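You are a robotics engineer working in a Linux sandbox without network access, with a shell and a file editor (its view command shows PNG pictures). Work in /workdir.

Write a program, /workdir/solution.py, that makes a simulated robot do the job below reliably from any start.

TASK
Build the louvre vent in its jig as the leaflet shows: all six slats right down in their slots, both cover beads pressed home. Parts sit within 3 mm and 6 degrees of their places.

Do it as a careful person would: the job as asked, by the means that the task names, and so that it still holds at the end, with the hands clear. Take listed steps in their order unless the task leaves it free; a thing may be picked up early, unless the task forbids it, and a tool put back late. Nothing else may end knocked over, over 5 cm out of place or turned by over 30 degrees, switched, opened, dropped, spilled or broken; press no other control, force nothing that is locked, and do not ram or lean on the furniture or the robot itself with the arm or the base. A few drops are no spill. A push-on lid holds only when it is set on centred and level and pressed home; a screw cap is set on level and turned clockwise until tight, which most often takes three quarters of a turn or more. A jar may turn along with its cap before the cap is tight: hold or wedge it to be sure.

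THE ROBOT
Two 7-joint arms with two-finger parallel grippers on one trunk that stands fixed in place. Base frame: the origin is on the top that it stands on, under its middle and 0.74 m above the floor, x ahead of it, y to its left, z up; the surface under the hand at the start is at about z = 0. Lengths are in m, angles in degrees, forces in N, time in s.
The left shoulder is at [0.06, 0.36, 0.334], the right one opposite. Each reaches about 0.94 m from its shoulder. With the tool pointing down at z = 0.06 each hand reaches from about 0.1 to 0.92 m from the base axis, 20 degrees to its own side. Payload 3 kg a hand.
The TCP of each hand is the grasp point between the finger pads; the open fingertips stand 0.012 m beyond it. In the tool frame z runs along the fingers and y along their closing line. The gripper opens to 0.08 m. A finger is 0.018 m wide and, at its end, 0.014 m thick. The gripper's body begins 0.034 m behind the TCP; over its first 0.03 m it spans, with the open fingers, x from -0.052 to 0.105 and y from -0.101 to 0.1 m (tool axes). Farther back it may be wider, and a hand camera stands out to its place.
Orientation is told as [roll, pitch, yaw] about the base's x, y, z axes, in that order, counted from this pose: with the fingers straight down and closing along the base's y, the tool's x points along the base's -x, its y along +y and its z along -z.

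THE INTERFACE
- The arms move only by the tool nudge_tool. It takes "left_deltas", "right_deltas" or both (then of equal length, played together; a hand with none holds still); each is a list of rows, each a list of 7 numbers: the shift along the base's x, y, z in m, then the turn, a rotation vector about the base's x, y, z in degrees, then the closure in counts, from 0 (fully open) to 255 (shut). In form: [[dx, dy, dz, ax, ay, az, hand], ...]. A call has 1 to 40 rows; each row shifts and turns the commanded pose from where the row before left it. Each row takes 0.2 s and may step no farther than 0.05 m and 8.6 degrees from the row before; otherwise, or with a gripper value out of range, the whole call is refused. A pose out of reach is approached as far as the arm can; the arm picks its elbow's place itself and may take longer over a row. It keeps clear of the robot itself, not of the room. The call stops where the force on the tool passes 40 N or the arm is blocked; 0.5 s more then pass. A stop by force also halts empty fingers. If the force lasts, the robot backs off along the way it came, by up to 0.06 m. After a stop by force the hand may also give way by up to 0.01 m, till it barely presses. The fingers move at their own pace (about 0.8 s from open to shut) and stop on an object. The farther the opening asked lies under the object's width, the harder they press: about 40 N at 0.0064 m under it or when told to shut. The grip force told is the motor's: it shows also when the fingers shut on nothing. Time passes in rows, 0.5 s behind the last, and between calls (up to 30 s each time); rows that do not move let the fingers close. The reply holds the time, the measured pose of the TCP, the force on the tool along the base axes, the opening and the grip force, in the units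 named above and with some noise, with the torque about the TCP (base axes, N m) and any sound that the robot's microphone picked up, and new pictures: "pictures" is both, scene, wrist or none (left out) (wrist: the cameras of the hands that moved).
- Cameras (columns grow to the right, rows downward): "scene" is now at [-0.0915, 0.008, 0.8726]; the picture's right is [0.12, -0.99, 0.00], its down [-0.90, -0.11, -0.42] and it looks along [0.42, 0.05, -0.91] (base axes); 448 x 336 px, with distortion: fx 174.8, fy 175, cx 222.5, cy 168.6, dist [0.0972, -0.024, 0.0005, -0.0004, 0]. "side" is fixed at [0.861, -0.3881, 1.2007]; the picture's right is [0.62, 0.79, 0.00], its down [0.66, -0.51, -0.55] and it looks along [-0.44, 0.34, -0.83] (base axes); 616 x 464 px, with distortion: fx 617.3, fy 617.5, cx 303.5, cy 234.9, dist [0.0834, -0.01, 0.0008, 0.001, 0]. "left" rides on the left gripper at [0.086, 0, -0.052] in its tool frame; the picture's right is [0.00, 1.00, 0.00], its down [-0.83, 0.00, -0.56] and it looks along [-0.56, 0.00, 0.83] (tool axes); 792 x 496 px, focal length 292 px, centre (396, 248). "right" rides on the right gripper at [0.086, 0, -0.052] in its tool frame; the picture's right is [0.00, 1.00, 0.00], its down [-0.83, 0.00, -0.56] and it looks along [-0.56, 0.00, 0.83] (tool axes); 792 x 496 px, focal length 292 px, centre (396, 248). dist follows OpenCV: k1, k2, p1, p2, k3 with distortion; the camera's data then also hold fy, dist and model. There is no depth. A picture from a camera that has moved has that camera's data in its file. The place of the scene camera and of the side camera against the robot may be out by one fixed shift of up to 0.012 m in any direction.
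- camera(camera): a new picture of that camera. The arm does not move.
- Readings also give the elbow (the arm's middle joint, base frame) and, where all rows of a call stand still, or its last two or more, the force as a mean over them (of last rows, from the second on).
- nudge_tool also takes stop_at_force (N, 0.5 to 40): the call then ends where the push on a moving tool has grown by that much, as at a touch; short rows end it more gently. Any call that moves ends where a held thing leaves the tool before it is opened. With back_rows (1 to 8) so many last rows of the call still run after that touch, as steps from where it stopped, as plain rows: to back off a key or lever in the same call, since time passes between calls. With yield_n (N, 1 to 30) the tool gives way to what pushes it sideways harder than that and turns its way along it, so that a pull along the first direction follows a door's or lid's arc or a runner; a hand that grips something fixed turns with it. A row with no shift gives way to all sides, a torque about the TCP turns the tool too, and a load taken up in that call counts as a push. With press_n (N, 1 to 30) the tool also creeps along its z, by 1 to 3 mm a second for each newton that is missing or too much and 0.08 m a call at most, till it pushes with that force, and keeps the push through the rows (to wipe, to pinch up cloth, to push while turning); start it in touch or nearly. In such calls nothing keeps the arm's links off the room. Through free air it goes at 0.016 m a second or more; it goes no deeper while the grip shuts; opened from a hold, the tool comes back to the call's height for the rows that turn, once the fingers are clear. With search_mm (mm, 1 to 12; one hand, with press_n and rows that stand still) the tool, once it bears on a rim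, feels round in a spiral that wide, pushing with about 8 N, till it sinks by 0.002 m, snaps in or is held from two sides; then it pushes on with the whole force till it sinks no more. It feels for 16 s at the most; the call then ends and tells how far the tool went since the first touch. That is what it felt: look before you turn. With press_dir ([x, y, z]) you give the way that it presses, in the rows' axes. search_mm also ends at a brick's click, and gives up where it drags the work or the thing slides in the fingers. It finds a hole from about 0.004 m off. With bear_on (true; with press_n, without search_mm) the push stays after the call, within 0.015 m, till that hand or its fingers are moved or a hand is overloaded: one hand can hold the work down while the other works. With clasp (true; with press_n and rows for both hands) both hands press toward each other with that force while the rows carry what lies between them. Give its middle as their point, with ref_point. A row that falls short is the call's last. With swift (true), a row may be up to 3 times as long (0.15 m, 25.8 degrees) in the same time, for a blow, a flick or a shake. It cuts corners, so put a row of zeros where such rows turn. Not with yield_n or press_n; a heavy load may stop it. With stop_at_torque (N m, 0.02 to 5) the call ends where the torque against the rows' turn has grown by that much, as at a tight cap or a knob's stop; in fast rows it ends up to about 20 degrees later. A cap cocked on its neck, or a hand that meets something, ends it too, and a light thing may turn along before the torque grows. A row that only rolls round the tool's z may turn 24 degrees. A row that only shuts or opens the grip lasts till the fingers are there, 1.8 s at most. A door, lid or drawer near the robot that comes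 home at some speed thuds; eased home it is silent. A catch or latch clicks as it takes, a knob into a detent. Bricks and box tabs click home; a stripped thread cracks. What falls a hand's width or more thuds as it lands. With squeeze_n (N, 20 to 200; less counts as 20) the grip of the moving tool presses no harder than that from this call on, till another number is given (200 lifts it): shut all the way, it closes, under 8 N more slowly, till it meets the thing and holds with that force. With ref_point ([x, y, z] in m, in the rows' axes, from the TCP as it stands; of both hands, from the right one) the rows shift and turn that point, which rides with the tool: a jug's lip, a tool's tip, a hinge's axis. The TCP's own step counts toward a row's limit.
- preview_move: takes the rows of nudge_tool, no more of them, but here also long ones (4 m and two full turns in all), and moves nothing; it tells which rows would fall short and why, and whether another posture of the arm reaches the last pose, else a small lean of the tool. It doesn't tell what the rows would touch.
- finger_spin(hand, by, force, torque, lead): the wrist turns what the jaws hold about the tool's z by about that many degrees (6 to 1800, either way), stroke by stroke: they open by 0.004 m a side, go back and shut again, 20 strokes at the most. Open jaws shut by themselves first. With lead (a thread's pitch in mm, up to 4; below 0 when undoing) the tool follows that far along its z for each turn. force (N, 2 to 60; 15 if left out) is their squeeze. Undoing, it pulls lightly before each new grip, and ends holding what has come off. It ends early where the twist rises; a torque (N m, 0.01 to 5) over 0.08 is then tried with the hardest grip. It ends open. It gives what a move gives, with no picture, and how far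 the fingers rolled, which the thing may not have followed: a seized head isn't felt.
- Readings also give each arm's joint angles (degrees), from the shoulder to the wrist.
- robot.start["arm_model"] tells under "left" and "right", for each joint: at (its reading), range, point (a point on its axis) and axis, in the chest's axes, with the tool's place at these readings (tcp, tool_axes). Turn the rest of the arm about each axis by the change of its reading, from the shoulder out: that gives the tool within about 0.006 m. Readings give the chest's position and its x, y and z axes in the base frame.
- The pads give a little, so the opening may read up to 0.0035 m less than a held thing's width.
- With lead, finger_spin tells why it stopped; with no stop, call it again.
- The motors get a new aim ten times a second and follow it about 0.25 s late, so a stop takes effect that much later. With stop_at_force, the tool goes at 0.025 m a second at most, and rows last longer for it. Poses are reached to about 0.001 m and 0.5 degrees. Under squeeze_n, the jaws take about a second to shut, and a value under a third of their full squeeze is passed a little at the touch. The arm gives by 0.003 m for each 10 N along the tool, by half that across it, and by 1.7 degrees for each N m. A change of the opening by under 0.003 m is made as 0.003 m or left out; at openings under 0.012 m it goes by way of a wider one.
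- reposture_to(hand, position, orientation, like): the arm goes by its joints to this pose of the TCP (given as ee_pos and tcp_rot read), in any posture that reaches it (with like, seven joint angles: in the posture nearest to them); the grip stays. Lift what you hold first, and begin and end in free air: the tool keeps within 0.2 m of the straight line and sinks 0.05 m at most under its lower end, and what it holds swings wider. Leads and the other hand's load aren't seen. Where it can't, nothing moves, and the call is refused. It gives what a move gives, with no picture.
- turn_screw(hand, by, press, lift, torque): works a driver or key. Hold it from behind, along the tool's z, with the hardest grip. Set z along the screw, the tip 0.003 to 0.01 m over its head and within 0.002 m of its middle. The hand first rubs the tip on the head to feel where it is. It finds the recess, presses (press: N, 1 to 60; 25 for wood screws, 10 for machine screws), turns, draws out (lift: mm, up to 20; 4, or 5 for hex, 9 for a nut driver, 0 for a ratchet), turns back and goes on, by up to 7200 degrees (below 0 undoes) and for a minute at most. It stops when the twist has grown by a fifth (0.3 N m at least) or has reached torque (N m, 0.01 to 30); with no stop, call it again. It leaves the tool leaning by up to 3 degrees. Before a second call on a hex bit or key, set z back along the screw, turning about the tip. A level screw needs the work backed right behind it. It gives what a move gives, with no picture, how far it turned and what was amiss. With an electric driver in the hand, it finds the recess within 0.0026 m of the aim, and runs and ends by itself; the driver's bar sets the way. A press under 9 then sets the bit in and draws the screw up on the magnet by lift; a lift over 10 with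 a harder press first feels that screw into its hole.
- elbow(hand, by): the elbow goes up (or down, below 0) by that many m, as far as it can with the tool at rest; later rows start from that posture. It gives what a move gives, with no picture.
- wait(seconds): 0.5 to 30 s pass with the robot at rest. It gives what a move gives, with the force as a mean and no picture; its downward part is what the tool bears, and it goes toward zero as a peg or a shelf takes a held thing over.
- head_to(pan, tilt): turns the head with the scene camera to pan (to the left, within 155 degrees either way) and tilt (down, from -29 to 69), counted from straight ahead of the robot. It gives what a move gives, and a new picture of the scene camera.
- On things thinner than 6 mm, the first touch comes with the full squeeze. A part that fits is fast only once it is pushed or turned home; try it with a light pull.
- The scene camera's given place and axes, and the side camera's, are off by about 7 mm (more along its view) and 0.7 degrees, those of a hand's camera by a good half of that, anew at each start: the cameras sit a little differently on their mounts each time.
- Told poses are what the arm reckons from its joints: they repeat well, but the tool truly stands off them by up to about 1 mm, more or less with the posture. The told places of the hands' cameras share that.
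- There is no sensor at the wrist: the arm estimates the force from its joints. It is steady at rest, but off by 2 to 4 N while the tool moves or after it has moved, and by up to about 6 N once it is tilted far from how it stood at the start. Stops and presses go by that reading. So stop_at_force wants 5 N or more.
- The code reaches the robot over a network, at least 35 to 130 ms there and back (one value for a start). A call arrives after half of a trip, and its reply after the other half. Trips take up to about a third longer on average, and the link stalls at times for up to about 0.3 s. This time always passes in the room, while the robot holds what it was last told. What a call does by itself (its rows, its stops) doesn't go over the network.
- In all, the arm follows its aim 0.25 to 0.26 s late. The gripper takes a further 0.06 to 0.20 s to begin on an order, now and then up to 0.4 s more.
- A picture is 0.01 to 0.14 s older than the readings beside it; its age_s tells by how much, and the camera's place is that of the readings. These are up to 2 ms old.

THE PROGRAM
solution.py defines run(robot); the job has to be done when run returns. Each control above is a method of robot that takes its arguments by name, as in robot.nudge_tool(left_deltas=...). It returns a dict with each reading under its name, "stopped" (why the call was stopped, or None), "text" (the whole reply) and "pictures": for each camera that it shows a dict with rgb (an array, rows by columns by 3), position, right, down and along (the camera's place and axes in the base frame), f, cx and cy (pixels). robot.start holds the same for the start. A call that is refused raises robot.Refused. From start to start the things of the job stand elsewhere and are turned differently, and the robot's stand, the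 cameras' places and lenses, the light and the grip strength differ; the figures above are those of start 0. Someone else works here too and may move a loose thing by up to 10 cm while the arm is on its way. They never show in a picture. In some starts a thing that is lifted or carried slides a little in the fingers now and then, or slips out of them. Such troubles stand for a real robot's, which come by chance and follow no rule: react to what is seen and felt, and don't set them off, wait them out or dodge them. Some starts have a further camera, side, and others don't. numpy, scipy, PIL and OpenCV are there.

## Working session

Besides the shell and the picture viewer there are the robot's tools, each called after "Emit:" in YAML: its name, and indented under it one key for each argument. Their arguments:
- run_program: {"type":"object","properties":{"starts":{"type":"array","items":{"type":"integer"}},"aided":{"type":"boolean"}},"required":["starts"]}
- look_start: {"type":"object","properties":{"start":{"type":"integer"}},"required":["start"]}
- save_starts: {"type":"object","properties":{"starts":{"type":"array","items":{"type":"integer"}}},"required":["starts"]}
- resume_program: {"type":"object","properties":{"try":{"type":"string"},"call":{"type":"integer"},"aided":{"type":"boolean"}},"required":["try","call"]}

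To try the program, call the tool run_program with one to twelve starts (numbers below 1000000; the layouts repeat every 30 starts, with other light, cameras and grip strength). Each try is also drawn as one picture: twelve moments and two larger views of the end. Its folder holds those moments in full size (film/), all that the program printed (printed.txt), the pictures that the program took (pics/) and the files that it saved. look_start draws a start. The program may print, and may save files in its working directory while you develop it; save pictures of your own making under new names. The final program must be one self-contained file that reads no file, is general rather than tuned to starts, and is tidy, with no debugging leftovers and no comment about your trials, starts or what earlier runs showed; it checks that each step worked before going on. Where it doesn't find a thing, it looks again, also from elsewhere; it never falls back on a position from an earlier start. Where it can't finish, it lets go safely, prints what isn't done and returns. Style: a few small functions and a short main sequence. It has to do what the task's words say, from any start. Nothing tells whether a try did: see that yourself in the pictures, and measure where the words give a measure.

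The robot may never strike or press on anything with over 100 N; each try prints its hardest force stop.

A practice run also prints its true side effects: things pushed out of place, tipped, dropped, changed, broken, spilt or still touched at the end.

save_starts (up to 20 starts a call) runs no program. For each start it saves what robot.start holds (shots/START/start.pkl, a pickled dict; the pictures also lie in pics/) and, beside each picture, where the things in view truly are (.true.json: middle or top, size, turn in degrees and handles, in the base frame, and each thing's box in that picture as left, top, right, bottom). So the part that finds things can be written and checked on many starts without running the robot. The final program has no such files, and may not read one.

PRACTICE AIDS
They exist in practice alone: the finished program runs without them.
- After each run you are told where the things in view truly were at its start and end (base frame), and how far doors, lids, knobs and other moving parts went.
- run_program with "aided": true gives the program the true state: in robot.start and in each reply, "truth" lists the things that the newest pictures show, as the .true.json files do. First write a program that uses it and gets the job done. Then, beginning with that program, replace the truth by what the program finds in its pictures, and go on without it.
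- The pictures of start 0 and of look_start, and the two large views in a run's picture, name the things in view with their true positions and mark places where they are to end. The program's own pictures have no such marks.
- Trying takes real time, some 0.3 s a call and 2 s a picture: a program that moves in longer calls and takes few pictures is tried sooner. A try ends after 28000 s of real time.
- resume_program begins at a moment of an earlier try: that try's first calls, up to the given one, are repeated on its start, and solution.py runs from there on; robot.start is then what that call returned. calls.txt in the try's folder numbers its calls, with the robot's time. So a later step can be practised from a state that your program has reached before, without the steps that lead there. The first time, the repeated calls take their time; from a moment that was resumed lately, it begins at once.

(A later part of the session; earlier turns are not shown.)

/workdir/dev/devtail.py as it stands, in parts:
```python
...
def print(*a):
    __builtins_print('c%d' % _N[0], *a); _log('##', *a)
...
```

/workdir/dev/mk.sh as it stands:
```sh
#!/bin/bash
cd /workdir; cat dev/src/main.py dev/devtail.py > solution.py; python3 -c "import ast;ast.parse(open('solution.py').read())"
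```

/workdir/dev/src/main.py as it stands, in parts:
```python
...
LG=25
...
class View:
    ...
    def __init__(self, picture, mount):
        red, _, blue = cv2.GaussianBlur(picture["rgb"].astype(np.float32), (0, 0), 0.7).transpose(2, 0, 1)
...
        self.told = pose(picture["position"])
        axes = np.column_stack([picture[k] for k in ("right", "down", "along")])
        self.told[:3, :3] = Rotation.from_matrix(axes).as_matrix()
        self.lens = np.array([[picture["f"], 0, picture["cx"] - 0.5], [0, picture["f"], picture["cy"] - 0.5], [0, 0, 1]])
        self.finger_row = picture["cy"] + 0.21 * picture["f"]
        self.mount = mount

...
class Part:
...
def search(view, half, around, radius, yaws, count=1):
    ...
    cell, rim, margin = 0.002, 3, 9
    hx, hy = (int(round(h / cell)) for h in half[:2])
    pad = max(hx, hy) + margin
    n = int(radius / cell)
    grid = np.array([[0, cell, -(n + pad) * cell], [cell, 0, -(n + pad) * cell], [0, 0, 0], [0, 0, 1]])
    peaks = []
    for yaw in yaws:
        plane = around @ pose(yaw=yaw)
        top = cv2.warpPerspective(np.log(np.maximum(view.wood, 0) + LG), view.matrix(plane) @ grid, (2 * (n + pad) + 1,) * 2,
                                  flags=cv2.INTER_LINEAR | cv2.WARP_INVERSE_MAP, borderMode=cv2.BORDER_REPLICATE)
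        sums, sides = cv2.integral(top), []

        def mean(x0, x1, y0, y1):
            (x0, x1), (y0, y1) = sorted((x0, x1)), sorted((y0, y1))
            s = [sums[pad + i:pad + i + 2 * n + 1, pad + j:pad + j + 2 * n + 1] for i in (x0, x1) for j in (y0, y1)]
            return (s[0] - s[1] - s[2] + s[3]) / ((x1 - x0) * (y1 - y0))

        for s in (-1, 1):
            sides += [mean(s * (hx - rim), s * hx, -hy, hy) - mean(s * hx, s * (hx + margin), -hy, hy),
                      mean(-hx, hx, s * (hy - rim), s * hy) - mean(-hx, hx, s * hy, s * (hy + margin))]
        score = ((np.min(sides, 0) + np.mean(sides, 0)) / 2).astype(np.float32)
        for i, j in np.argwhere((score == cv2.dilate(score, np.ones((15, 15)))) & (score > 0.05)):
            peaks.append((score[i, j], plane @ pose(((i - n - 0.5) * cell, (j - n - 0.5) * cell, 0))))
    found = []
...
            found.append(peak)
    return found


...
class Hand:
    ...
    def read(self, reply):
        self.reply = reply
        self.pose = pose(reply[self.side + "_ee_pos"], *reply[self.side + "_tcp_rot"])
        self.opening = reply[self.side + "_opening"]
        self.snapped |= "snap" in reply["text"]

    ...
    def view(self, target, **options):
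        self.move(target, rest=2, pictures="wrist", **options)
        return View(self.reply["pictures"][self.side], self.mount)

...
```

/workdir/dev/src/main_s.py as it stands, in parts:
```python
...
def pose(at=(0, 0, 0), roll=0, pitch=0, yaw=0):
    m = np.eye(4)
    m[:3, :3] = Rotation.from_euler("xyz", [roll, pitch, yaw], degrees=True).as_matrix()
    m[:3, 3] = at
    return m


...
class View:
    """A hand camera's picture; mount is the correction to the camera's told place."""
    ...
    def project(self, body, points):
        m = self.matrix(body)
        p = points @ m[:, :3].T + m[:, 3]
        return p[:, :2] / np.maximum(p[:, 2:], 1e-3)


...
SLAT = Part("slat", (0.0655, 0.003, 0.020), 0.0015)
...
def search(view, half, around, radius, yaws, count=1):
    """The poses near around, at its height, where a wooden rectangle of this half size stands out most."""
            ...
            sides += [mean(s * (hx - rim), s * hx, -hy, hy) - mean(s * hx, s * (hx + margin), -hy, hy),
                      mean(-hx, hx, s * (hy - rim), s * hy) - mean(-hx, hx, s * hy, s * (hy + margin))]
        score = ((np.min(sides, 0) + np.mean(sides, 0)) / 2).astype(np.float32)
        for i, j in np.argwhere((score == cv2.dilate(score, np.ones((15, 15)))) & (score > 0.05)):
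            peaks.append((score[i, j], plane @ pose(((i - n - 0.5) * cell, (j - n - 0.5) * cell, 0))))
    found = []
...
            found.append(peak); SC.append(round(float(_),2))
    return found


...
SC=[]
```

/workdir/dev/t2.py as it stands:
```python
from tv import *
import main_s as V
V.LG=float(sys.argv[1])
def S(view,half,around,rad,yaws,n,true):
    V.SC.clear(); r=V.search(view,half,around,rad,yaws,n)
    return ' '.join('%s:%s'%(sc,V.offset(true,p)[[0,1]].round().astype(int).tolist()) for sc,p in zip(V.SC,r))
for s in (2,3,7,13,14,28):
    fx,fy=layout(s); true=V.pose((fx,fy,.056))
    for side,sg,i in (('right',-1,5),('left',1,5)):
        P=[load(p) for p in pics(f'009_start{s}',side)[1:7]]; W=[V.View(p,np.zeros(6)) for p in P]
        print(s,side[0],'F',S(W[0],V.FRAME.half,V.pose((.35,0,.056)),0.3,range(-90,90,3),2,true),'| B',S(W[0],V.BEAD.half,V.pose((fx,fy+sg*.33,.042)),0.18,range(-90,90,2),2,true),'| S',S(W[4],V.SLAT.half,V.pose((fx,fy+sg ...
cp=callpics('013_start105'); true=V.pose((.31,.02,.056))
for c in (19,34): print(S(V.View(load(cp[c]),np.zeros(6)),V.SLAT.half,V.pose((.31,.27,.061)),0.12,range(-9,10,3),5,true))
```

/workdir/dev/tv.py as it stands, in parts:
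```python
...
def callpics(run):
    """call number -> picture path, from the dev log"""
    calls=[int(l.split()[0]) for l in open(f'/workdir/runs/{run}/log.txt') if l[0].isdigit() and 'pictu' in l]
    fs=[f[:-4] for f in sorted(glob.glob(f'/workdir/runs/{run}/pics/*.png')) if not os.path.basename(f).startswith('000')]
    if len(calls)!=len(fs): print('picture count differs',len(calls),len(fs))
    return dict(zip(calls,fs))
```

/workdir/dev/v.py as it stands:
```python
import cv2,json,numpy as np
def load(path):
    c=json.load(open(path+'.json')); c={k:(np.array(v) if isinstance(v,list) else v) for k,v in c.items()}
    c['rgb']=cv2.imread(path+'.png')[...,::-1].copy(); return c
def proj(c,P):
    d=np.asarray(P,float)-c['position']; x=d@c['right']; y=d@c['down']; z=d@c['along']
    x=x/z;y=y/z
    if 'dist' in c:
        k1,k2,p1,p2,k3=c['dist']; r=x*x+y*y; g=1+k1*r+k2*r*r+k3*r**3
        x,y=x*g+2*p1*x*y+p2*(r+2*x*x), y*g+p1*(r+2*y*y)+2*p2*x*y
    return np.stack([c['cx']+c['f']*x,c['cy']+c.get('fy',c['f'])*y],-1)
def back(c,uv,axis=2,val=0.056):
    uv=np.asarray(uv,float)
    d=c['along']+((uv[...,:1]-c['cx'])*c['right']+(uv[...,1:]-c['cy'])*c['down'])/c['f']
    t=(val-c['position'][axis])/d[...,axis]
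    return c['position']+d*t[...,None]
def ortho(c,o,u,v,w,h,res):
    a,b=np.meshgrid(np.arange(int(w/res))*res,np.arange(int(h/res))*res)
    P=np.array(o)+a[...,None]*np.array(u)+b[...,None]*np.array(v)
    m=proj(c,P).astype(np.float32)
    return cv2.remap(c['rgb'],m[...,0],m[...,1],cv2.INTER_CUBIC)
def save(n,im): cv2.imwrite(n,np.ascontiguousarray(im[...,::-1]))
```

```bash
cd /workdir/dev; python3 - <<'EOF'
s=open('src/main.py').read()
s=s.replace("cv2.warpPerspective(np.log(np.maximum(view.wood, 0) + LG),","cv2.warpPerspective(view.tint,")
s=s.replace("        self.wood = red - 0.7 * blue\n","        self.wood = red - 0.7 * blue\n        self.tint = (red - blue) / (red + blue + LG)\n")
s=s.replace("((np.min(sides, 0) + np.mean(sides, 0)) / 2)","(np.min(sides, 0) + 0.1 * np.mean(sides, 0))").replace("score > 0.05","score > 0.01")
open('src/main.py','w').write(s)
open('src/main_s.py','w').write(s.replace("found.append(peak)","found.append(peak); SC.append(round(float(_),2))")+"\nSC=[]\n")
EOF
python3 t2.py 150; python3 t2.py 400 | tail -6
```

```text
2 r F 0.14:[-3, 1] 0.03:[119, -26] | B 0.05:[-60, -295] 0.05:[-57, -359] | S 0.07:[-4, -283] 0.07:[-3, -193] 0.05:[27, -340] 0.04:[-37, -340] 0.04:[85, -190]
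2 l F 0.13:[-3, -1] 0.04:[1, 125] | B 0.05:[-52, 291] 0.04:[-114, 425] | S 0.08:[-3, 193] 0.06:[-1, 285] 0.05:[-34, 345] 0.04:[83, 384] 0.03:[28, 338]
3 r F 0.11:[5, 1] 0.04:[154, -47] | B 0.06:[5, -371] 0.04:[53, -249] | S 0.09:[3, -195] 0.07:[3, -290] 0.04:[36, -290] 0.03:[-46, -355] 0.03:[95, -243]
3 l F 0.12:[-3, -5] 0.04:[1, 121] | B 0.04:[49, 241] 0.03:[51, 306] | S 0.09:[-1, 191] 0.06:[-1, 285] 0.05:[-38, 344] 0.03:[30, 283] 0.03:[55, 189]
7 r F 0.12:[1, -1] 0.02:[148, -77] | B 0.05:[-52, -365] 0.04:[55, -247] | S 0.07:[3, -195] 0.07:[1, -285] 0.04:[46, -287] 0.03:[-31, -343] 0.03:[33, -341]
7 l F 0.09:[-1, 3] 0.03:[-3, 151] | B 0.08:[1, 381] 0.04:[47, 263] | S 0.08:[3, 197] 0.06:[6, 299] 0.03:[37, 300] 0.03:[89, 195] 0.02:[-63, 243]
13 r F 0.11:[1, 3] 0.04:[178, -58] | B 0.08:[-1, -369] 0.04:[49, -249] | S 0.08:[-1, -285] 0.08:[3, -193] 0.04:[31, -287] 0.03:[-35, -344] 0.03:[37, -235]
13 l F 0.12:[-1, -5] 0.04:[-3, 121] | B 0.04:[-128, 429] 0.04:[-102, 413] | S 0.06:[-3, 191] 0.05:[-36, 341] 0.05:[-3, 283] 0.04:[81, 381] 0.03:[-32, 373]
14 r F 0.11:[1, -1] 0.03:[153, -61] | B 0.08:[5, -381] 0.04:[54, -255] | S 0.08:[3, -195] 0.06:[3, -292] 0.04:[46, -294] 0.03:[-51, -362] 0.03:[-58, -248]
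14 l F 0.1:[7, -1] 0.03:[188, -70] | B 0.07:[1, 375] 0.04:[59, 251] | S 0.08:[9, 193] 0.06:[2, 243] 0.05:[7, 293] 0.04:[50, 292] 0.02:[-45, 359]
28 r F 0.13:[1, 3] 0.04:[-49, 337] | B 0.07:[4, -367] 0.05:[-49, -294] | S 0.08:[3, -193] 0.06:[-1, -287] 0.04:[37, -288] 0.03:[-48, -353] 0.03:[84, -187]
28 l F 0.13:[3, 5] 0.04:[-41, 339] | B 0.07:[5, 377] 0.04:[55, 255] | S 0.08:[1, 197] 0.05:[1, 293] 0.04:[-34, 357] 0.03:[38, 299] 0.02:[39, 199]
0.08:[-5, 199] 0.08:[-5, 295] 0.08:[-5, 247] 0.06:[35, 361] 0.05:[-49, 356]
0.08:[-5, 295] 0.08:[-5, 247] 0.05:[-109, 351] 0.05:[-51, 356] 0.04:[33, 363]
14 r F 0.07:[1, -3] 0.02:[153, -62] | B 0.05:[5, -383] 0.03:[52, -257] | S 0.06:[3, -195] 0.03:[1, -293] 0.03:[-51, -362] 0.02:[45, -295] 0.02:[49, -200]
14 l F 0.06:[5, -1] 0.02:[29, 119] | B 0.04:[1, 379] 0.03:[56, 251] | S 0.05:[9, 193] 0.04:[0, 243] 0.03:[7, 293] 0.02:[54, 293] 0.02:[-43, 360]
28 r F 0.08:[1, 3] 0.02:[143, -4] | B 0.04:[3, -369] 0.03:[-49, -296] | S 0.06:[1, -193] 0.04:[-1, -287] 0.03:[-46, -353] 0.02:[35, -288] 0.02:[76, -188]
28 l F 0.08:[3, 5] 0.02:[-43, 331] | B 0.04:[5, 377] 0.02:[56, 257] | S 0.06:[3, 197] 0.04:[3, 295] 0.02:[-32, 357] 0.02:[6, 357] 0.02:[38, 241]
0.06:[-5, 295] 0.05:[-5, 199] 0.05:[-5, 247] 0.04:[35, 361] 0.04:[-51, 356]
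0.05:[-5, 295] 0.05:[-5, 247] 0.04:[-51, 356] 0.03:[-111, 351] 0.03:[33, 361]
```

```bash
cd /workdir/dev; cat > t3.py <<'EOF'
from tv import *
import main_s as V
V.LG=150
cp=callpics('013_start105'); ims=[]
for c in (19,34):
    pic=load(cp[c]); v=V.View(pic,np.zeros(6)); r=V.search(v,V.SLAT.half,V.pose((.31,.27,.061)),0.12,range(-9,10,3),5)
    im=cv2.applyColorMap(np.clip(v.tint*700+60,0,255).astype(np.uint8),cv2.COLORMAP_VIRIDIS)[...,::-1].copy()
    for p in r: cv2.polylines(im,[v.project(p,np.array([[1,1,0],[1,-1,0],[-1,-1,0],[-1,1,0]])*V.SLAT.half).round().astype(np.int32)],True,(255,0,0))
    ims.append(np.hstack([pic['rgb'],im]))
save('t.png',ims[0]); print(V.SC)
EOF
python3 t3.py
```

```text
[0.08, 0.08, 0.08, 0.06, 0.05, 0.08, 0.08, 0.05, 0.05, 0.04]
```

View /workdir/dev/t.png

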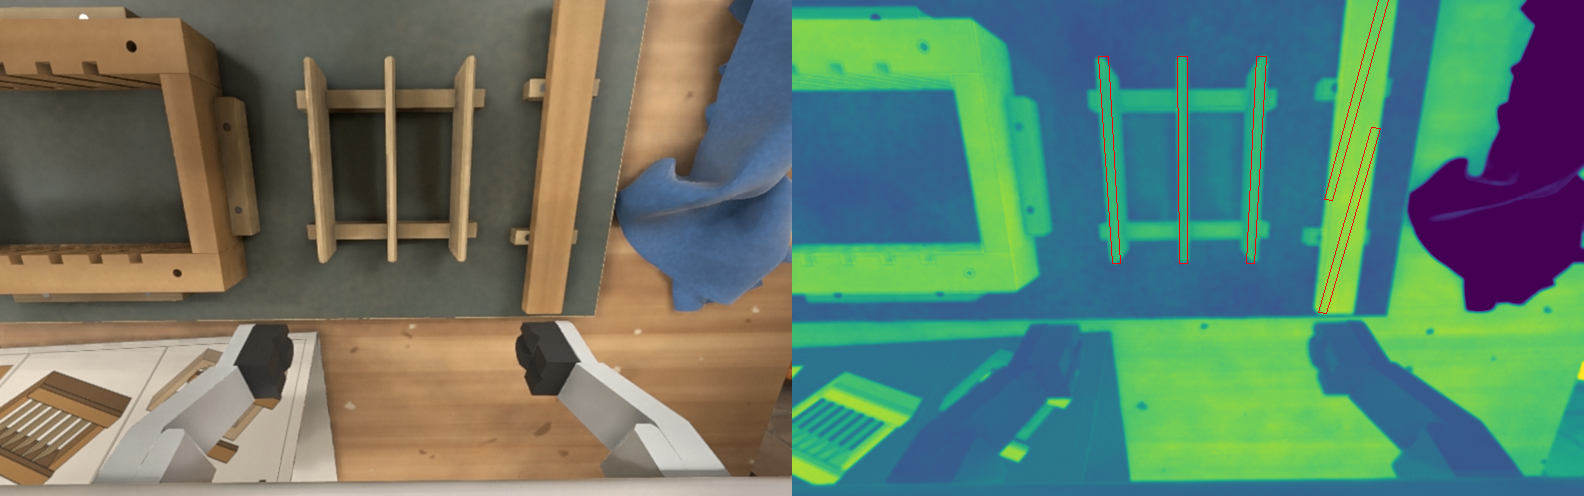

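```bash
cd /workdir; ls; ls dev dev/src; ls runs | tail -30; cat dev/src/main.py
```

```text
dev
pics
runs
shots
solution.py
start0
dev:
devtail.py
exp_tail.py
fit.png
fit.py
kin.py
leaf.png
lib.py
m_scene.png
m_side.png
mk.sh
mont.py
pr.sh
rail.png
show.py
src
stats_tail.py
t.png
t1.py
t2.py
t3.py
tile.py
tv.py
v.py

dev/src:
main.py
main_s.py
vis.py
002_start1
004_start0
005_start0
006_start0
007_start1
008_start1
009_start13
009_start14
009_start2
009_start28
009_start3
009_start7
010_start100
010_start101
010_start102
010_start103
010_start104
010_start105
010_start106
010_start107
010_start108
010_start109
010_start110
010_start111
011_start105
013_start105
"""Builds the louvre vent: six slats into the frame's sloping slots, then a cover bead onto each rail."""
import itertools

import cv2
import numpy as np
from scipy.optimize import least_squares
from scipy.spatial.transform import Rotation

# The kit, in metres. The frame's origin is the middle of its top face, its slots slope down toward +y.
# Slats and beads have their origin in the middle, x along their length and y across the faces that are gripped.
LG=25
FRAME_TOP = 0.056
FRAME_OUTER, FRAME_INNER = (0.089, 0.118), (0.059, 0.099)
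SLOTS = 0.0567 - 0.029 * np.arange(6)
SLOT_MOUTH, SLOT_DEPTH = 0.00935, 0.007
HOLE, HOLE_RADIUS = (0.074, 0.085), 0.00315


def pose(at=(0, 0, 0), roll=0, pitch=0, yaw=0):
    m = np.eye(4)
    m[:3, :3] = Rotation.from_euler("xyz", [roll, pitch, yaw], degrees=True).as_matrix()
    m[:3, 3] = at
    return m


def shifted(m, by):
    """The pose moved by six numbers: mm along and degrees about its own axes."""
    step = pose(np.asarray(by[:3]) / 1000)
    step[:3, :3] = Rotation.from_rotvec(by[3:], degrees=True).as_matrix()
    return m @ step


def offset(a, b):
    """The six numbers that shift pose a to pose b."""
    d = np.linalg.inv(a) @ b
    return np.r_[d[:3, 3] * 1000, Rotation.from_matrix(d[:3, :3]).as_rotvec(degrees=True)]


def apply(m, points):
    return np.asarray(points) @ m[:3, :3].T + m[:3, 3]


class View:
    """A hand camera's picture; mount is the correction to the camera's told place."""

    def __init__(self, picture, mount):
        red, _, blue = cv2.GaussianBlur(picture["rgb"].astype(np.float32), (0, 0), 0.7).transpose(2, 0, 1)
        self.wood = red - 0.7 * blue
        self.tint = (red - blue) / (red + blue + LG)
        self.told = pose(picture["position"])
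        axes = np.column_stack([picture[k] for k in ("right", "down", "along")])
        self.told[:3, :3] = Rotation.from_matrix(axes).as_matrix()
        self.lens = np.array([[picture["f"], 0, picture["cx"] - 0.5], [0, picture["f"], picture["cy"] - 0.5], [0, 0, 1]])
        self.finger_row = picture["cy"] + 0.21 * picture["f"]
        self.mount = mount

    def matrix(self, body):
        return self.lens @ (np.linalg.inv(shifted(self.told, self.mount)) @ body)[:3]

    def project(self, body, points):
        m = self.matrix(body)
        p = points @ m[:, :3].T + m[:, 3]
        return p[:, :2] / np.maximum(p[:, 2:], 1e-3)


def along_edges(edges, spacing=0.004):
    """Points along straight edges, and the edges' directions."""
    points, directions = [], []
    for a, b in np.asarray(edges, float):
        length = np.linalg.norm(b - a)
        n = max(2, int(length / spacing)) if length > 0.0025 else 0
        points += [a + (b - a) * (i + 1) / (n + 1) for i in range(n)]
        directions += [(b - a) / length] * n
    return np.array(points), np.array(directions)


def frame_outline():
    """The edges of the frame's top face, each with the wood on its left as seen from above."""
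    (ox, oy), (ix, iy), half = FRAME_OUTER, FRAME_INNER, SLOT_MOUTH / 2
    rail = [p for y in SLOTS for p in ((ix, y + half), (ix + SLOT_DEPTH, y + half), (ix + SLOT_DEPTH, y - half), (ix, y - half))]
    rail = [(ix, iy)] + rail + [(ix, -iy)]
    loops = [[(ox, oy), (-ox, oy), (-ox, -oy), (ox, -oy)], rail + [(-x, y) for x, y in rail[::-1]]]
    points, directions = along_edges([((*a, 0), (*b, 0)) for loop in loops for a, b in zip(loop, loop[1:] + loop[:1])])
    a = np.linspace(0, 2 * np.pi, 12, endpoint=False)
    ring, tangents = np.c_[np.cos(a), np.sin(a), 0 * a], np.c_[np.sin(a), -np.cos(a), 0 * a]
    holes = [HOLE_RADIUS * ring + (sx * HOLE[0], sy * HOLE[1], 0) for sx in (-1, 1) for sy in (-1, 1)]
    return np.vstack([points] + holes), np.vstack([directions] + [tangents] * 4)


class Frame:
    half = (*FRAME_OUTER, 0)
    edges = frame_outline()

    def outline(self, view, body):
        return self.edges


class Part:
    """A wooden box with chamfered edges."""

    def __init__(self, name, half, chamfer):
        self.name, self.half = name, np.array(half)
        self.corners = np.array([(self.half - chamfer * (1 - face)) * signs
                                 for face in np.eye(3) for signs in itertools.product((-1, 1), repeat=3)])

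    def outline(self, view, body):
        hull = cv2.convexHull(view.project(body, self.corners).astype(np.float32), clockwise=True, returnPoints=False)[:, 0]
        return along_edges(np.stack([self.corners[hull], self.corners[np.roll(hull, -1)]], 1), 0.003)


FRAME = Frame()
SLAT = Part("slat", (0.0655, 0.003, 0.020), 0.0015)
BEAD = Part("bead", (0.118, 0.015, 0.0055), 0.0005)


def find_edges(view, shape, body, reach):
    """For the outline's points in sight: where the wood ends within reach pixels of each, and whether it does."""
    points, directions = shape.outline(view, body)
    at = view.project(body, points)
    tangent = view.project(body, points + 1e-4 * directions) - at
    tangent /= np.linalg.norm(tangent, axis=1, keepdims=True) + 1e-9
    normal = tangent[:, ::-1] * (-1, 1)
    steps = np.arange(-reach - 1, reach + 1.1, 0.5)
    lines = at[:, None] + steps[:, None] * normal[:, None]
    profile = sum(cv2.remap(view.wood, (lines + k * tangent[:, None]).astype(np.float32), None, cv2.INTER_LINEAR,
                            borderMode=cv2.BORDER_REPLICATE) for k in (-1.5, 0, 1.5)) / 3
    drop = profile[:, :-2] - profile[:, 2:]
    best = np.argmax(drop[:, 1:-1], axis=1)
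    before, peak, after = (drop[np.arange(len(at)), best + k] for k in range(3))
    found = steps[best + 2] + 0.25 * (before - after) / np.minimum(before - 2 * peak + after, -1e-6)
    seen = np.all((at > 4) & (at < (view.wood.shape[1] - 5, view.finger_row)), axis=1)
    sharp = (peak > 3) & (peak >= before) & (peak >= after)
    return points[seen], normal[seen], (at + found[:, None] * normal)[seen], sharp[seen]


def fit(views, shape, guess, slack, reaches=(8, 4, 2, 2), calibrate=False):
    """Lays the shape's outline on the edges in the pictures. Gives its pose and the share of the outline that is borne out.

    slack is how far the guess may be off (mm, degrees). With calibrate, the views' common mount is fitted too.
    """
    x = np.r_[np.zeros(6), views[0].mount if calibrate else []]
    scale = np.r_[slack, [4, 4, 8, 0.5, 0.5, 0.5]][:len(x)]

    def misses(x):
        if calibrate:
            views[0].mount[:] = x[6:]
        body = shifted(guess, x[:6])
        return np.concatenate([((v.project(body, p) - at) * n).sum(1)[ok] for v, (p, n, at, ok) in zip(views, edges)])

    for reach in reaches:
        edges = [find_edges(v, shape, shifted(guess, x[:6]), reach) for v in views]
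        soft = reach / 4
        x = least_squares(lambda x: np.r_[0.4 * np.arctan(misses(x) / soft), x / scale], x, x_scale=scale, max_nfev=12).x
    return shifted(guess, x[:6]), np.sum(np.abs(misses(x)) < 1) / max(sum(len(e[0]) for e in edges), 20)


def search(view, half, around, radius, yaws, count=1):
    """The poses near around, at its height, where a wooden rectangle of this half size stands out most."""
    cell, rim, margin = 0.002, 3, 9
    hx, hy = (int(round(h / cell)) for h in half[:2])
    pad = max(hx, hy) + margin
    n = int(radius / cell)
    grid = np.array([[0, cell, -(n + pad) * cell], [cell, 0, -(n + pad) * cell], [0, 0, 0], [0, 0, 1]])
    peaks = []
    for yaw in yaws:
        plane = around @ pose(yaw=yaw)
        top = cv2.warpPerspective(view.tint, view.matrix(plane) @ grid, (2 * (n + pad) + 1,) * 2,
                                  flags=cv2.INTER_LINEAR | cv2.WARP_INVERSE_MAP, borderMode=cv2.BORDER_REPLICATE)
        sums, sides = cv2.integral(top), []

        def mean(x0, x1, y0, y1):
            (x0, x1), (y0, y1) = sorted((x0, x1)), sorted((y0, y1))
            s = [sums[pad + i:pad + i + 2 * n + 1, pad + j:pad + j + 2 * n + 1] for i in (x0, x1) for j in (y0, y1)]
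            return (s[0] - s[1] - s[2] + s[3]) / ((x1 - x0) * (y1 - y0))

        for s in (-1, 1):
            sides += [mean(s * (hx - rim), s * hx, -hy, hy) - mean(s * hx, s * (hx + margin), -hy, hy),
                      mean(-hx, hx, s * (hy - rim), s * hy) - mean(-hx, hx, s * hy, s * (hy + margin))]
        score = (np.min(sides, 0) + 0.1 * np.mean(sides, 0)).astype(np.float32)
        for i, j in np.argwhere((score == cv2.dilate(score, np.ones((15, 15)))) & (score > 0.01)):
            peaks.append((score[i, j], plane @ pose(((i - n - 0.5) * cell, (j - n - 0.5) * cell, 0))))
    found = []
    for _, peak in sorted(peaks, key=lambda p: -p[0]):
        if len(found) < count and all(np.linalg.norm(offset(peak, f)[:3]) > 25 for f in found):
            found.append(peak)
    return found


BOARD_TOP = -0.036
SLAT_REST, BEAD_REST = BOARD_TOP + 0.023, BOARD_TOP + 0.0175
BEAD_TIPPED = 34
SLAT_GRIP, BEAD_GRIP = pose((0, 0, 0.023), pitch=17), pose((0, 0, 0.0115), pitch=20)
CAMERA = (-0.086, 0, 0.052)
TRIES = 6


class Trouble(Exception):
    """A step has not worked out."""


def raised(m, height):
    return pose((0, 0, height)) @ m


def level(m, toward=0):
    """The pose set level, and turned end for end if that brings its yaw nearer to toward."""
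    yaw = np.degrees(np.arctan2(m[1, 0], m[0, 0]))
    return pose(m[:3, 3], yaw=toward + (yaw - toward + 90) % 180 - 90)


class Hand:
    def __init__(self, robot, side):
        self.robot, self.side, self.sign = robot, side, 1 if side == "left" else -1
        self.mount = np.zeros(6)
        self.closure = 0
        self.taken_at = None
        self.snapped = False
        self.read(robot.start)

    def read(self, reply):
        self.reply = reply
        self.pose = pose(reply[self.side + "_ee_pos"], *reply[self.side + "_tcp_rot"])
        self.opening = reply[self.side + "_opening"]
        self.snapped |= "snap" in reply["text"]

    def send(self, rows, **options):
        """Plays the rows and tells whether something stopped them."""
        self.read(self.robot.nudge_tool(**{self.side + "_deltas": [[*map(float, r), self.closure] for r in rows]}, **options))
        if self.taken_at is not None and self.opening < 0.002:
            self.taken_at = None
            raise Trouble("the part slipped out of the fingers")
        return bool(self.reply["stopped"])

    def rest(self, rows=1, **options):
        return self.send([[0] * 6] * rows, **options)

    def step(self, target, pace=0.04, rest=0, **options):
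        shift = target[:3, 3] - self.pose[:3, 3]
        turn = Rotation.from_matrix(target[:3, :3] @ self.pose[:3, :3].T).as_rotvec(degrees=True)
        n = int(min(36, max(np.linalg.norm(shift) / pace, np.linalg.norm(turn) / 8) + 1))
        return self.send([np.r_[shift, turn] / n] * n + [[0] * 6] * rest, **options)

    def miss(self, target):
        """How far (mm) the tool, or a point a few cm from it, is off the target."""
        d = offset(self.pose, target)
        return max(np.linalg.norm(d[:3]), np.linalg.norm(d[3:]))

    def move(self, target, within=3.0, **options):
        for _ in range(3):
            if self.step(target, **options):
                raise Trouble(f"the {self.side} hand met something on its way")
            if self.miss(target) < within:
                return
        if self.miss(target) > 3:
            raise Trouble(f"the {self.side} hand does not reach its aim")

    def rise(self, height):
        self.move(raised(self.pose, height), pace=0.01)

    def view(self, target, **options):
        self.move(target, rest=2, pictures="wrist", **options)
        return View(self.reply["pictures"][self.side], self.mount)

    def look(self, spot, distance):
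        """A picture from this far along the spot's z, with the spot well clear of the fingers."""
        return self.view(spot @ pose((0, 0, distance), pitch=20) @ np.linalg.inv(pose(CAMERA)))

    def set_fingers(self, closure):
        self.taken_at, self.closure = None, closure
        self.rest()

    def take(self, grasp, width):
        self.closure = int(255 * (1 - (width + 0.02) / 0.08))
        self.move(raised(grasp, 0.04), rest=2)
        self.move(grasp, within=0.8, pace=0.004, stop_at_force=10)
        self.set_fingers(255)
        if not -0.004 < self.opening - width < 0.003:
            self.set_fingers(int(255 * max(0, 1 - (self.opening + 0.015) / 0.08)))
            raise Trouble("the fingers did not close on the part")
        self.taken_at = self.pose

    def let_go(self):
        self.set_fingers(int(255 * max(0, 1 - (self.opening + 0.015) / 0.08)))

    def set_down(self, place):
        self.move(raised(place, 0.06))
        self.step(raised(place, -0.001), pace=0.002, stop_at_force=6)
        self.let_go()

    def withdraw(self):
        """Gets clear of the work, and takes what is held back to where it came from."""
        self.step(raised(self.pose, max(0.02, FRAME_TOP + 0.07 - self.pose[2, 3])), pace=0.01)
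        if self.taken_at is not None:
            self.set_down(self.taken_at)
            self.rise(0.06)

    def park(self):
        self.step(raised(self.pose, max(0, 0.33 - self.pose[2, 3])))
        self.step(pose((0.42, 0.44 * self.sign, 0.34), pitch=17))


def find_frame(hand):
    for place in ((0.35, 0), (0.35, 0.25 * hand.sign), (0.35, -0.2 * hand.sign), (0.5, 0)):
        around = pose((*place, FRAME_TOP))
        for guess in search(hand.look(around, 0.38), FRAME.half, around, 0.3, range(-90, 90, 3), count=2):
            view = hand.look(guess, 0.3)
            for guess in search(view, FRAME.half, guess, 0.03, range(-4, 5)):
                fits = [fit([view], FRAME, guess @ pose(yaw=yaw), [8, 8, 12, 0.3, 0.3, 2], (12, 8, 4, 2, 2)) for yaw in (0, 180)]
                frame, support = max(fits, key=lambda f: f[1])
                if support > 0.6:
                    frame[2, 3] = FRAME_TOP
                    return frame, view
    raise Trouble("the frame is not to be seen")


def calibrate(hand):
    """Finds the frame, and how the hand's camera sits on its mount, from views turned and tilted about the frame."""
    frame, view = find_frame(hand)
    views, s = [view], hand.sign
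    for turn, distance in ((pose((0, 0.12 * s, 0)), 0.22), (pose(yaw=-30 * s), 0.22), (pose(yaw=-90 * s), 0.2), (pose(roll=28), 0.2), (None, 0)):
        flat = level(frame, np.degrees(np.arctan2(frame[1, 0], frame[0, 0])))
        flat[2, 3] = FRAME_TOP
        frame, support = fit(views, FRAME, flat, [8, 8, 1, 0.1, 0.1, 2], (14, 8, 4, 2, 2), calibrate=True)
        if turn is not None:
            views.append(hand.look(level(frame) @ turn, distance))
    if support < 0.6:
        raise Trouble(f"the {hand.side} camera's views of the frame do not agree")
    return frame


def refresh(frame, view):
    """Follows the frame, which has some play in its jig."""
    found, support = fit([view], FRAME, frame, [2, 2, 1, 0.03, 0.03, 0.5], (12, 6, 3, 2))
    if support > 0.35:
        frame[:] = found
    return support > 0.35


def find_slat(hand, frame):
    for side, distance in ((hand.sign, 0.2), (hand.sign, 0.3), (-hand.sign, 0.25)):
        around = level(frame) @ pose((0, 0.25 * side, SLAT_REST + 0.018))
        guesses = search(hand.look(around, distance), SLAT.half, around, 0.12, range(-9, 10, 3), count=4)
        for guess in sorted(guesses, key=lambda g: abs(offset(frame, g)[1])):
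            view = hand.look(guess, 0.15)
            for guess in search(view, SLAT.half, guess, 0.016, range(-3, 4)):
                slat, support = fit([view], SLAT, raised(guess, -0.018), [3, 3, 1, 0.5, 0.3, 2])
                if support > 0.6:
                    return slat
    raise Trouble("no upright slat is to be seen")


def find_bead(hand, frame):
    for side, distance in ((hand.sign, 0.3), (hand.sign, 0.38), (-hand.sign, 0.35)):
        around = level(frame) @ pose((0, 0.33 * side, BEAD_REST + 0.004))
        for guess in search(hand.look(around, distance), BEAD.half, around, 0.18, range(-90, 90, 2), count=2):
            views = [hand.look(guess @ pose((0, aside, 0)), 0.28) for aside in (0.1, -0.1, 0)]
            rests = [pose((0, 0, -0.004))] + [pose((0, 0, -0.0085), roll=s * BEAD_TIPPED) for s in (-1, 1)]
            bead, support = max((fit(views, BEAD, guess @ rest, [4, 4, 2, 2, 1, 2]) for rest in rests), key=lambda f: f[1])
            if support > 0.6:
                return bead
    raise Trouble("no loose bead is to be seen")


def slat_at_mouth(frame, slot, back):
    """A slat leaning less than its slot, back by this much from where its edge wedges in the slot's mouth."""
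    lean = 31
    skew = np.radians(45 - lean)
    wedge = 0.0015 + (SLOT_MOUTH * np.sqrt(0.5) - 2 * SLAT.half[1] * np.cos(skew)) / np.sin(skew)
    lip = np.array([0, SLOTS[slot] + SLOT_MOUTH / 2, 0]) + back * np.sqrt(0.5) * np.array([0, -1, 1])
    return frame @ pose(lip, roll=lean) @ pose((0, -SLAT.half[1], SLAT.half[2] - wedge))


def slat_at_home(frame, slot):
    return frame @ pose((0, SLOTS[slot], 0), roll=45) @ pose((0, 0, -0.0238))


def holding(goal, grip):
    """The hand's pose that brings a part, held with this grip, to the goal."""
    return (goal if goal[0, 0] > 0 else goal @ pose(yaw=180)) @ grip


def slat_is_home(hand, frame, slot):
    view = hand.look(level(frame) @ pose((0, SLOTS[slot] * np.sign(frame[0, 0]), 0)), 0.18)
    refresh(frame, view)
    home = slat_at_home(frame, slot)
    slat, support = fit([view], SLAT, home, [0.1, 0.3, 2, 0.1, 1, 0.2], (4, 2, 2))
    off = offset(home, slat)
    return support > 0.25 and abs(off[2]) < 2 and abs(off[4]) < 2


def fit_slat(hand, frame, slot):
    slat = find_slat(hand, frame)
    hand.take(level(slat @ pose((0, 0, 0.018))) @ pose((0, 0, -0.018)) @ SLAT_GRIP, 2 * SLAT.half[1])
    hand.rise(0.06)
    grip = SLAT_GRIP
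    for aside in ((0, 0), (0, 0), (0.001, 0), (-0.001, 0), (0, 0.001), (0, -0.001)):
        view = hand.view(pose((0.014, 0, 0.012)) @ holding(slat_at_mouth(frame, slot, 0.016), grip))
        refresh(frame, view)
        slat, _ = fit([view], SLAT, hand.pose @ np.linalg.inv(SLAT_GRIP), [2, 2, 0.7, 0.3, 0.3, 1], (10, 5, 2, 2))
        grip = np.linalg.inv(slat) @ hand.pose
        nudge = pose((aside[0], aside[1] + 0.0003, 0))
        hand.move(nudge @ holding(slat_at_mouth(frame, slot, 0.016), grip), within=0.7, pace=0.01)
        hand.step(nudge @ holding(slat_at_mouth(frame, slot, 0), grip), pace=0.001, stop_at_force=6)
        taken_at = hand.taken_at
        hand.let_go()
        hand.rest(2)
        hand.set_fingers(255)
        if hand.opening < 0.002:
            break
        hand.taken_at = taken_at
        hand.move(holding(slat_at_mouth(frame, slot, 0.025), grip), pace=0.004)
    else:
        raise Trouble("the slat does not enter its slot")
    hand.rise(0.03)
    if not slat_is_home(hand, frame, slot):
        raise Trouble("the slat is not down in its slot")


def bead_at_home(frame, rail, hand):
    return level(frame @ pose((rail * HOLE[0], 0, BEAD.half[2]), yaw=90), -90 * hand.sign)


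def fit_bead(hand, frame, rail):
    bead = find_bead(hand, frame)
    hand.take(level(bead) @ BEAD_GRIP, 2 * BEAD.half[1])
    hand.rise(0.065)
    hand.move(level(frame) @ pose((0, 0.12 * hand.sign, 0.06)) @ BEAD_GRIP)
    hand.snapped, grip = False, BEAD_GRIP

    def held(view):
        return fit([view], BEAD, hand.pose @ np.linalg.inv(grip), [0.1, 2, 3, 0.1, 2, 1], (10, 5, 2, 2))[0]

    for _ in range(TRIES):
        view = hand.view(raised(bead_at_home(frame, rail, hand), 0.022) @ grip)
        refresh(frame, view)
        grip = np.linalg.inv(held(view)) @ hand.pose
        home = bead_at_home(frame, rail, hand)
        hand.move(raised(home, 0.012) @ grip, within=0.4, pace=0.004)
        hand.step(raised(home, 0.002) @ grip, pace=0.001, stop_at_force=5)
        if offset(home, hand.pose @ np.linalg.inv(grip))[2] > 3.5:
            hand.rest(5, press_n=8, press_dir=[0, 0, -1], search_mm=3)
        hand.rest(2, pictures="wrist")
        off = offset(home, held(View(hand.reply["pictures"][hand.side], hand.mount)))
        if hand.snapped or off[2] + 1000 * HOLE[1] * abs(np.radians(off[4])) < 5:
            break
        hand.rise(0.012)
    else:
        raise Trouble("the bead's dowels do not find their holes")
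    hand.let_go()
    hand.rise(0.035)
    press_bead(hand, home)


def press_bead(hand, home):
    hand.set_fingers(255)
    for along in (0.07, -0.07):
        touch = home @ pose((along, 0, BEAD.half[2] + 0.0146), pitch=10)
        hand.move(raised(touch, 0.015))
        hand.step(raised(touch, -0.002), pace=0.0015, stop_at_force=6)
        hand.rest(12, press_n=30, press_dir=[0, 0, -1])
        print("pressed at", offset(touch, hand.pose).round(1), hand.snapped)
        hand.rise(0.02)


def keep_trying(hand, step, *args):
    for _ in range(TRIES):
        try:
            return step(hand, *args)
        except Trouble as trouble:
            print(f"{step.__name__}: {trouble}")
            hand.withdraw()
    raise Trouble(f"{step.__name__} has failed {TRIES} times")


def run(robot):
    left, right = Hand(robot, "left"), Hand(robot, "right")
    frames = {}
    left.park()
    right.park()
    for hand in (right, left):
        frames[hand] = keep_trying(hand, calibrate)
        if hand is right:
            hand.park()
    for hand, slots in ((left, (0, 1, 2)), (right, (3, 4, 5))):
        for slot in slots:
            keep_trying(hand, fit_slat, frames[hand], slot)
        hand.park()
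    for hand, rail in ((left, 1), (right, -1)):
        keep_trying(hand, fit_bead, frames[hand], rail)
        hand.park()
```

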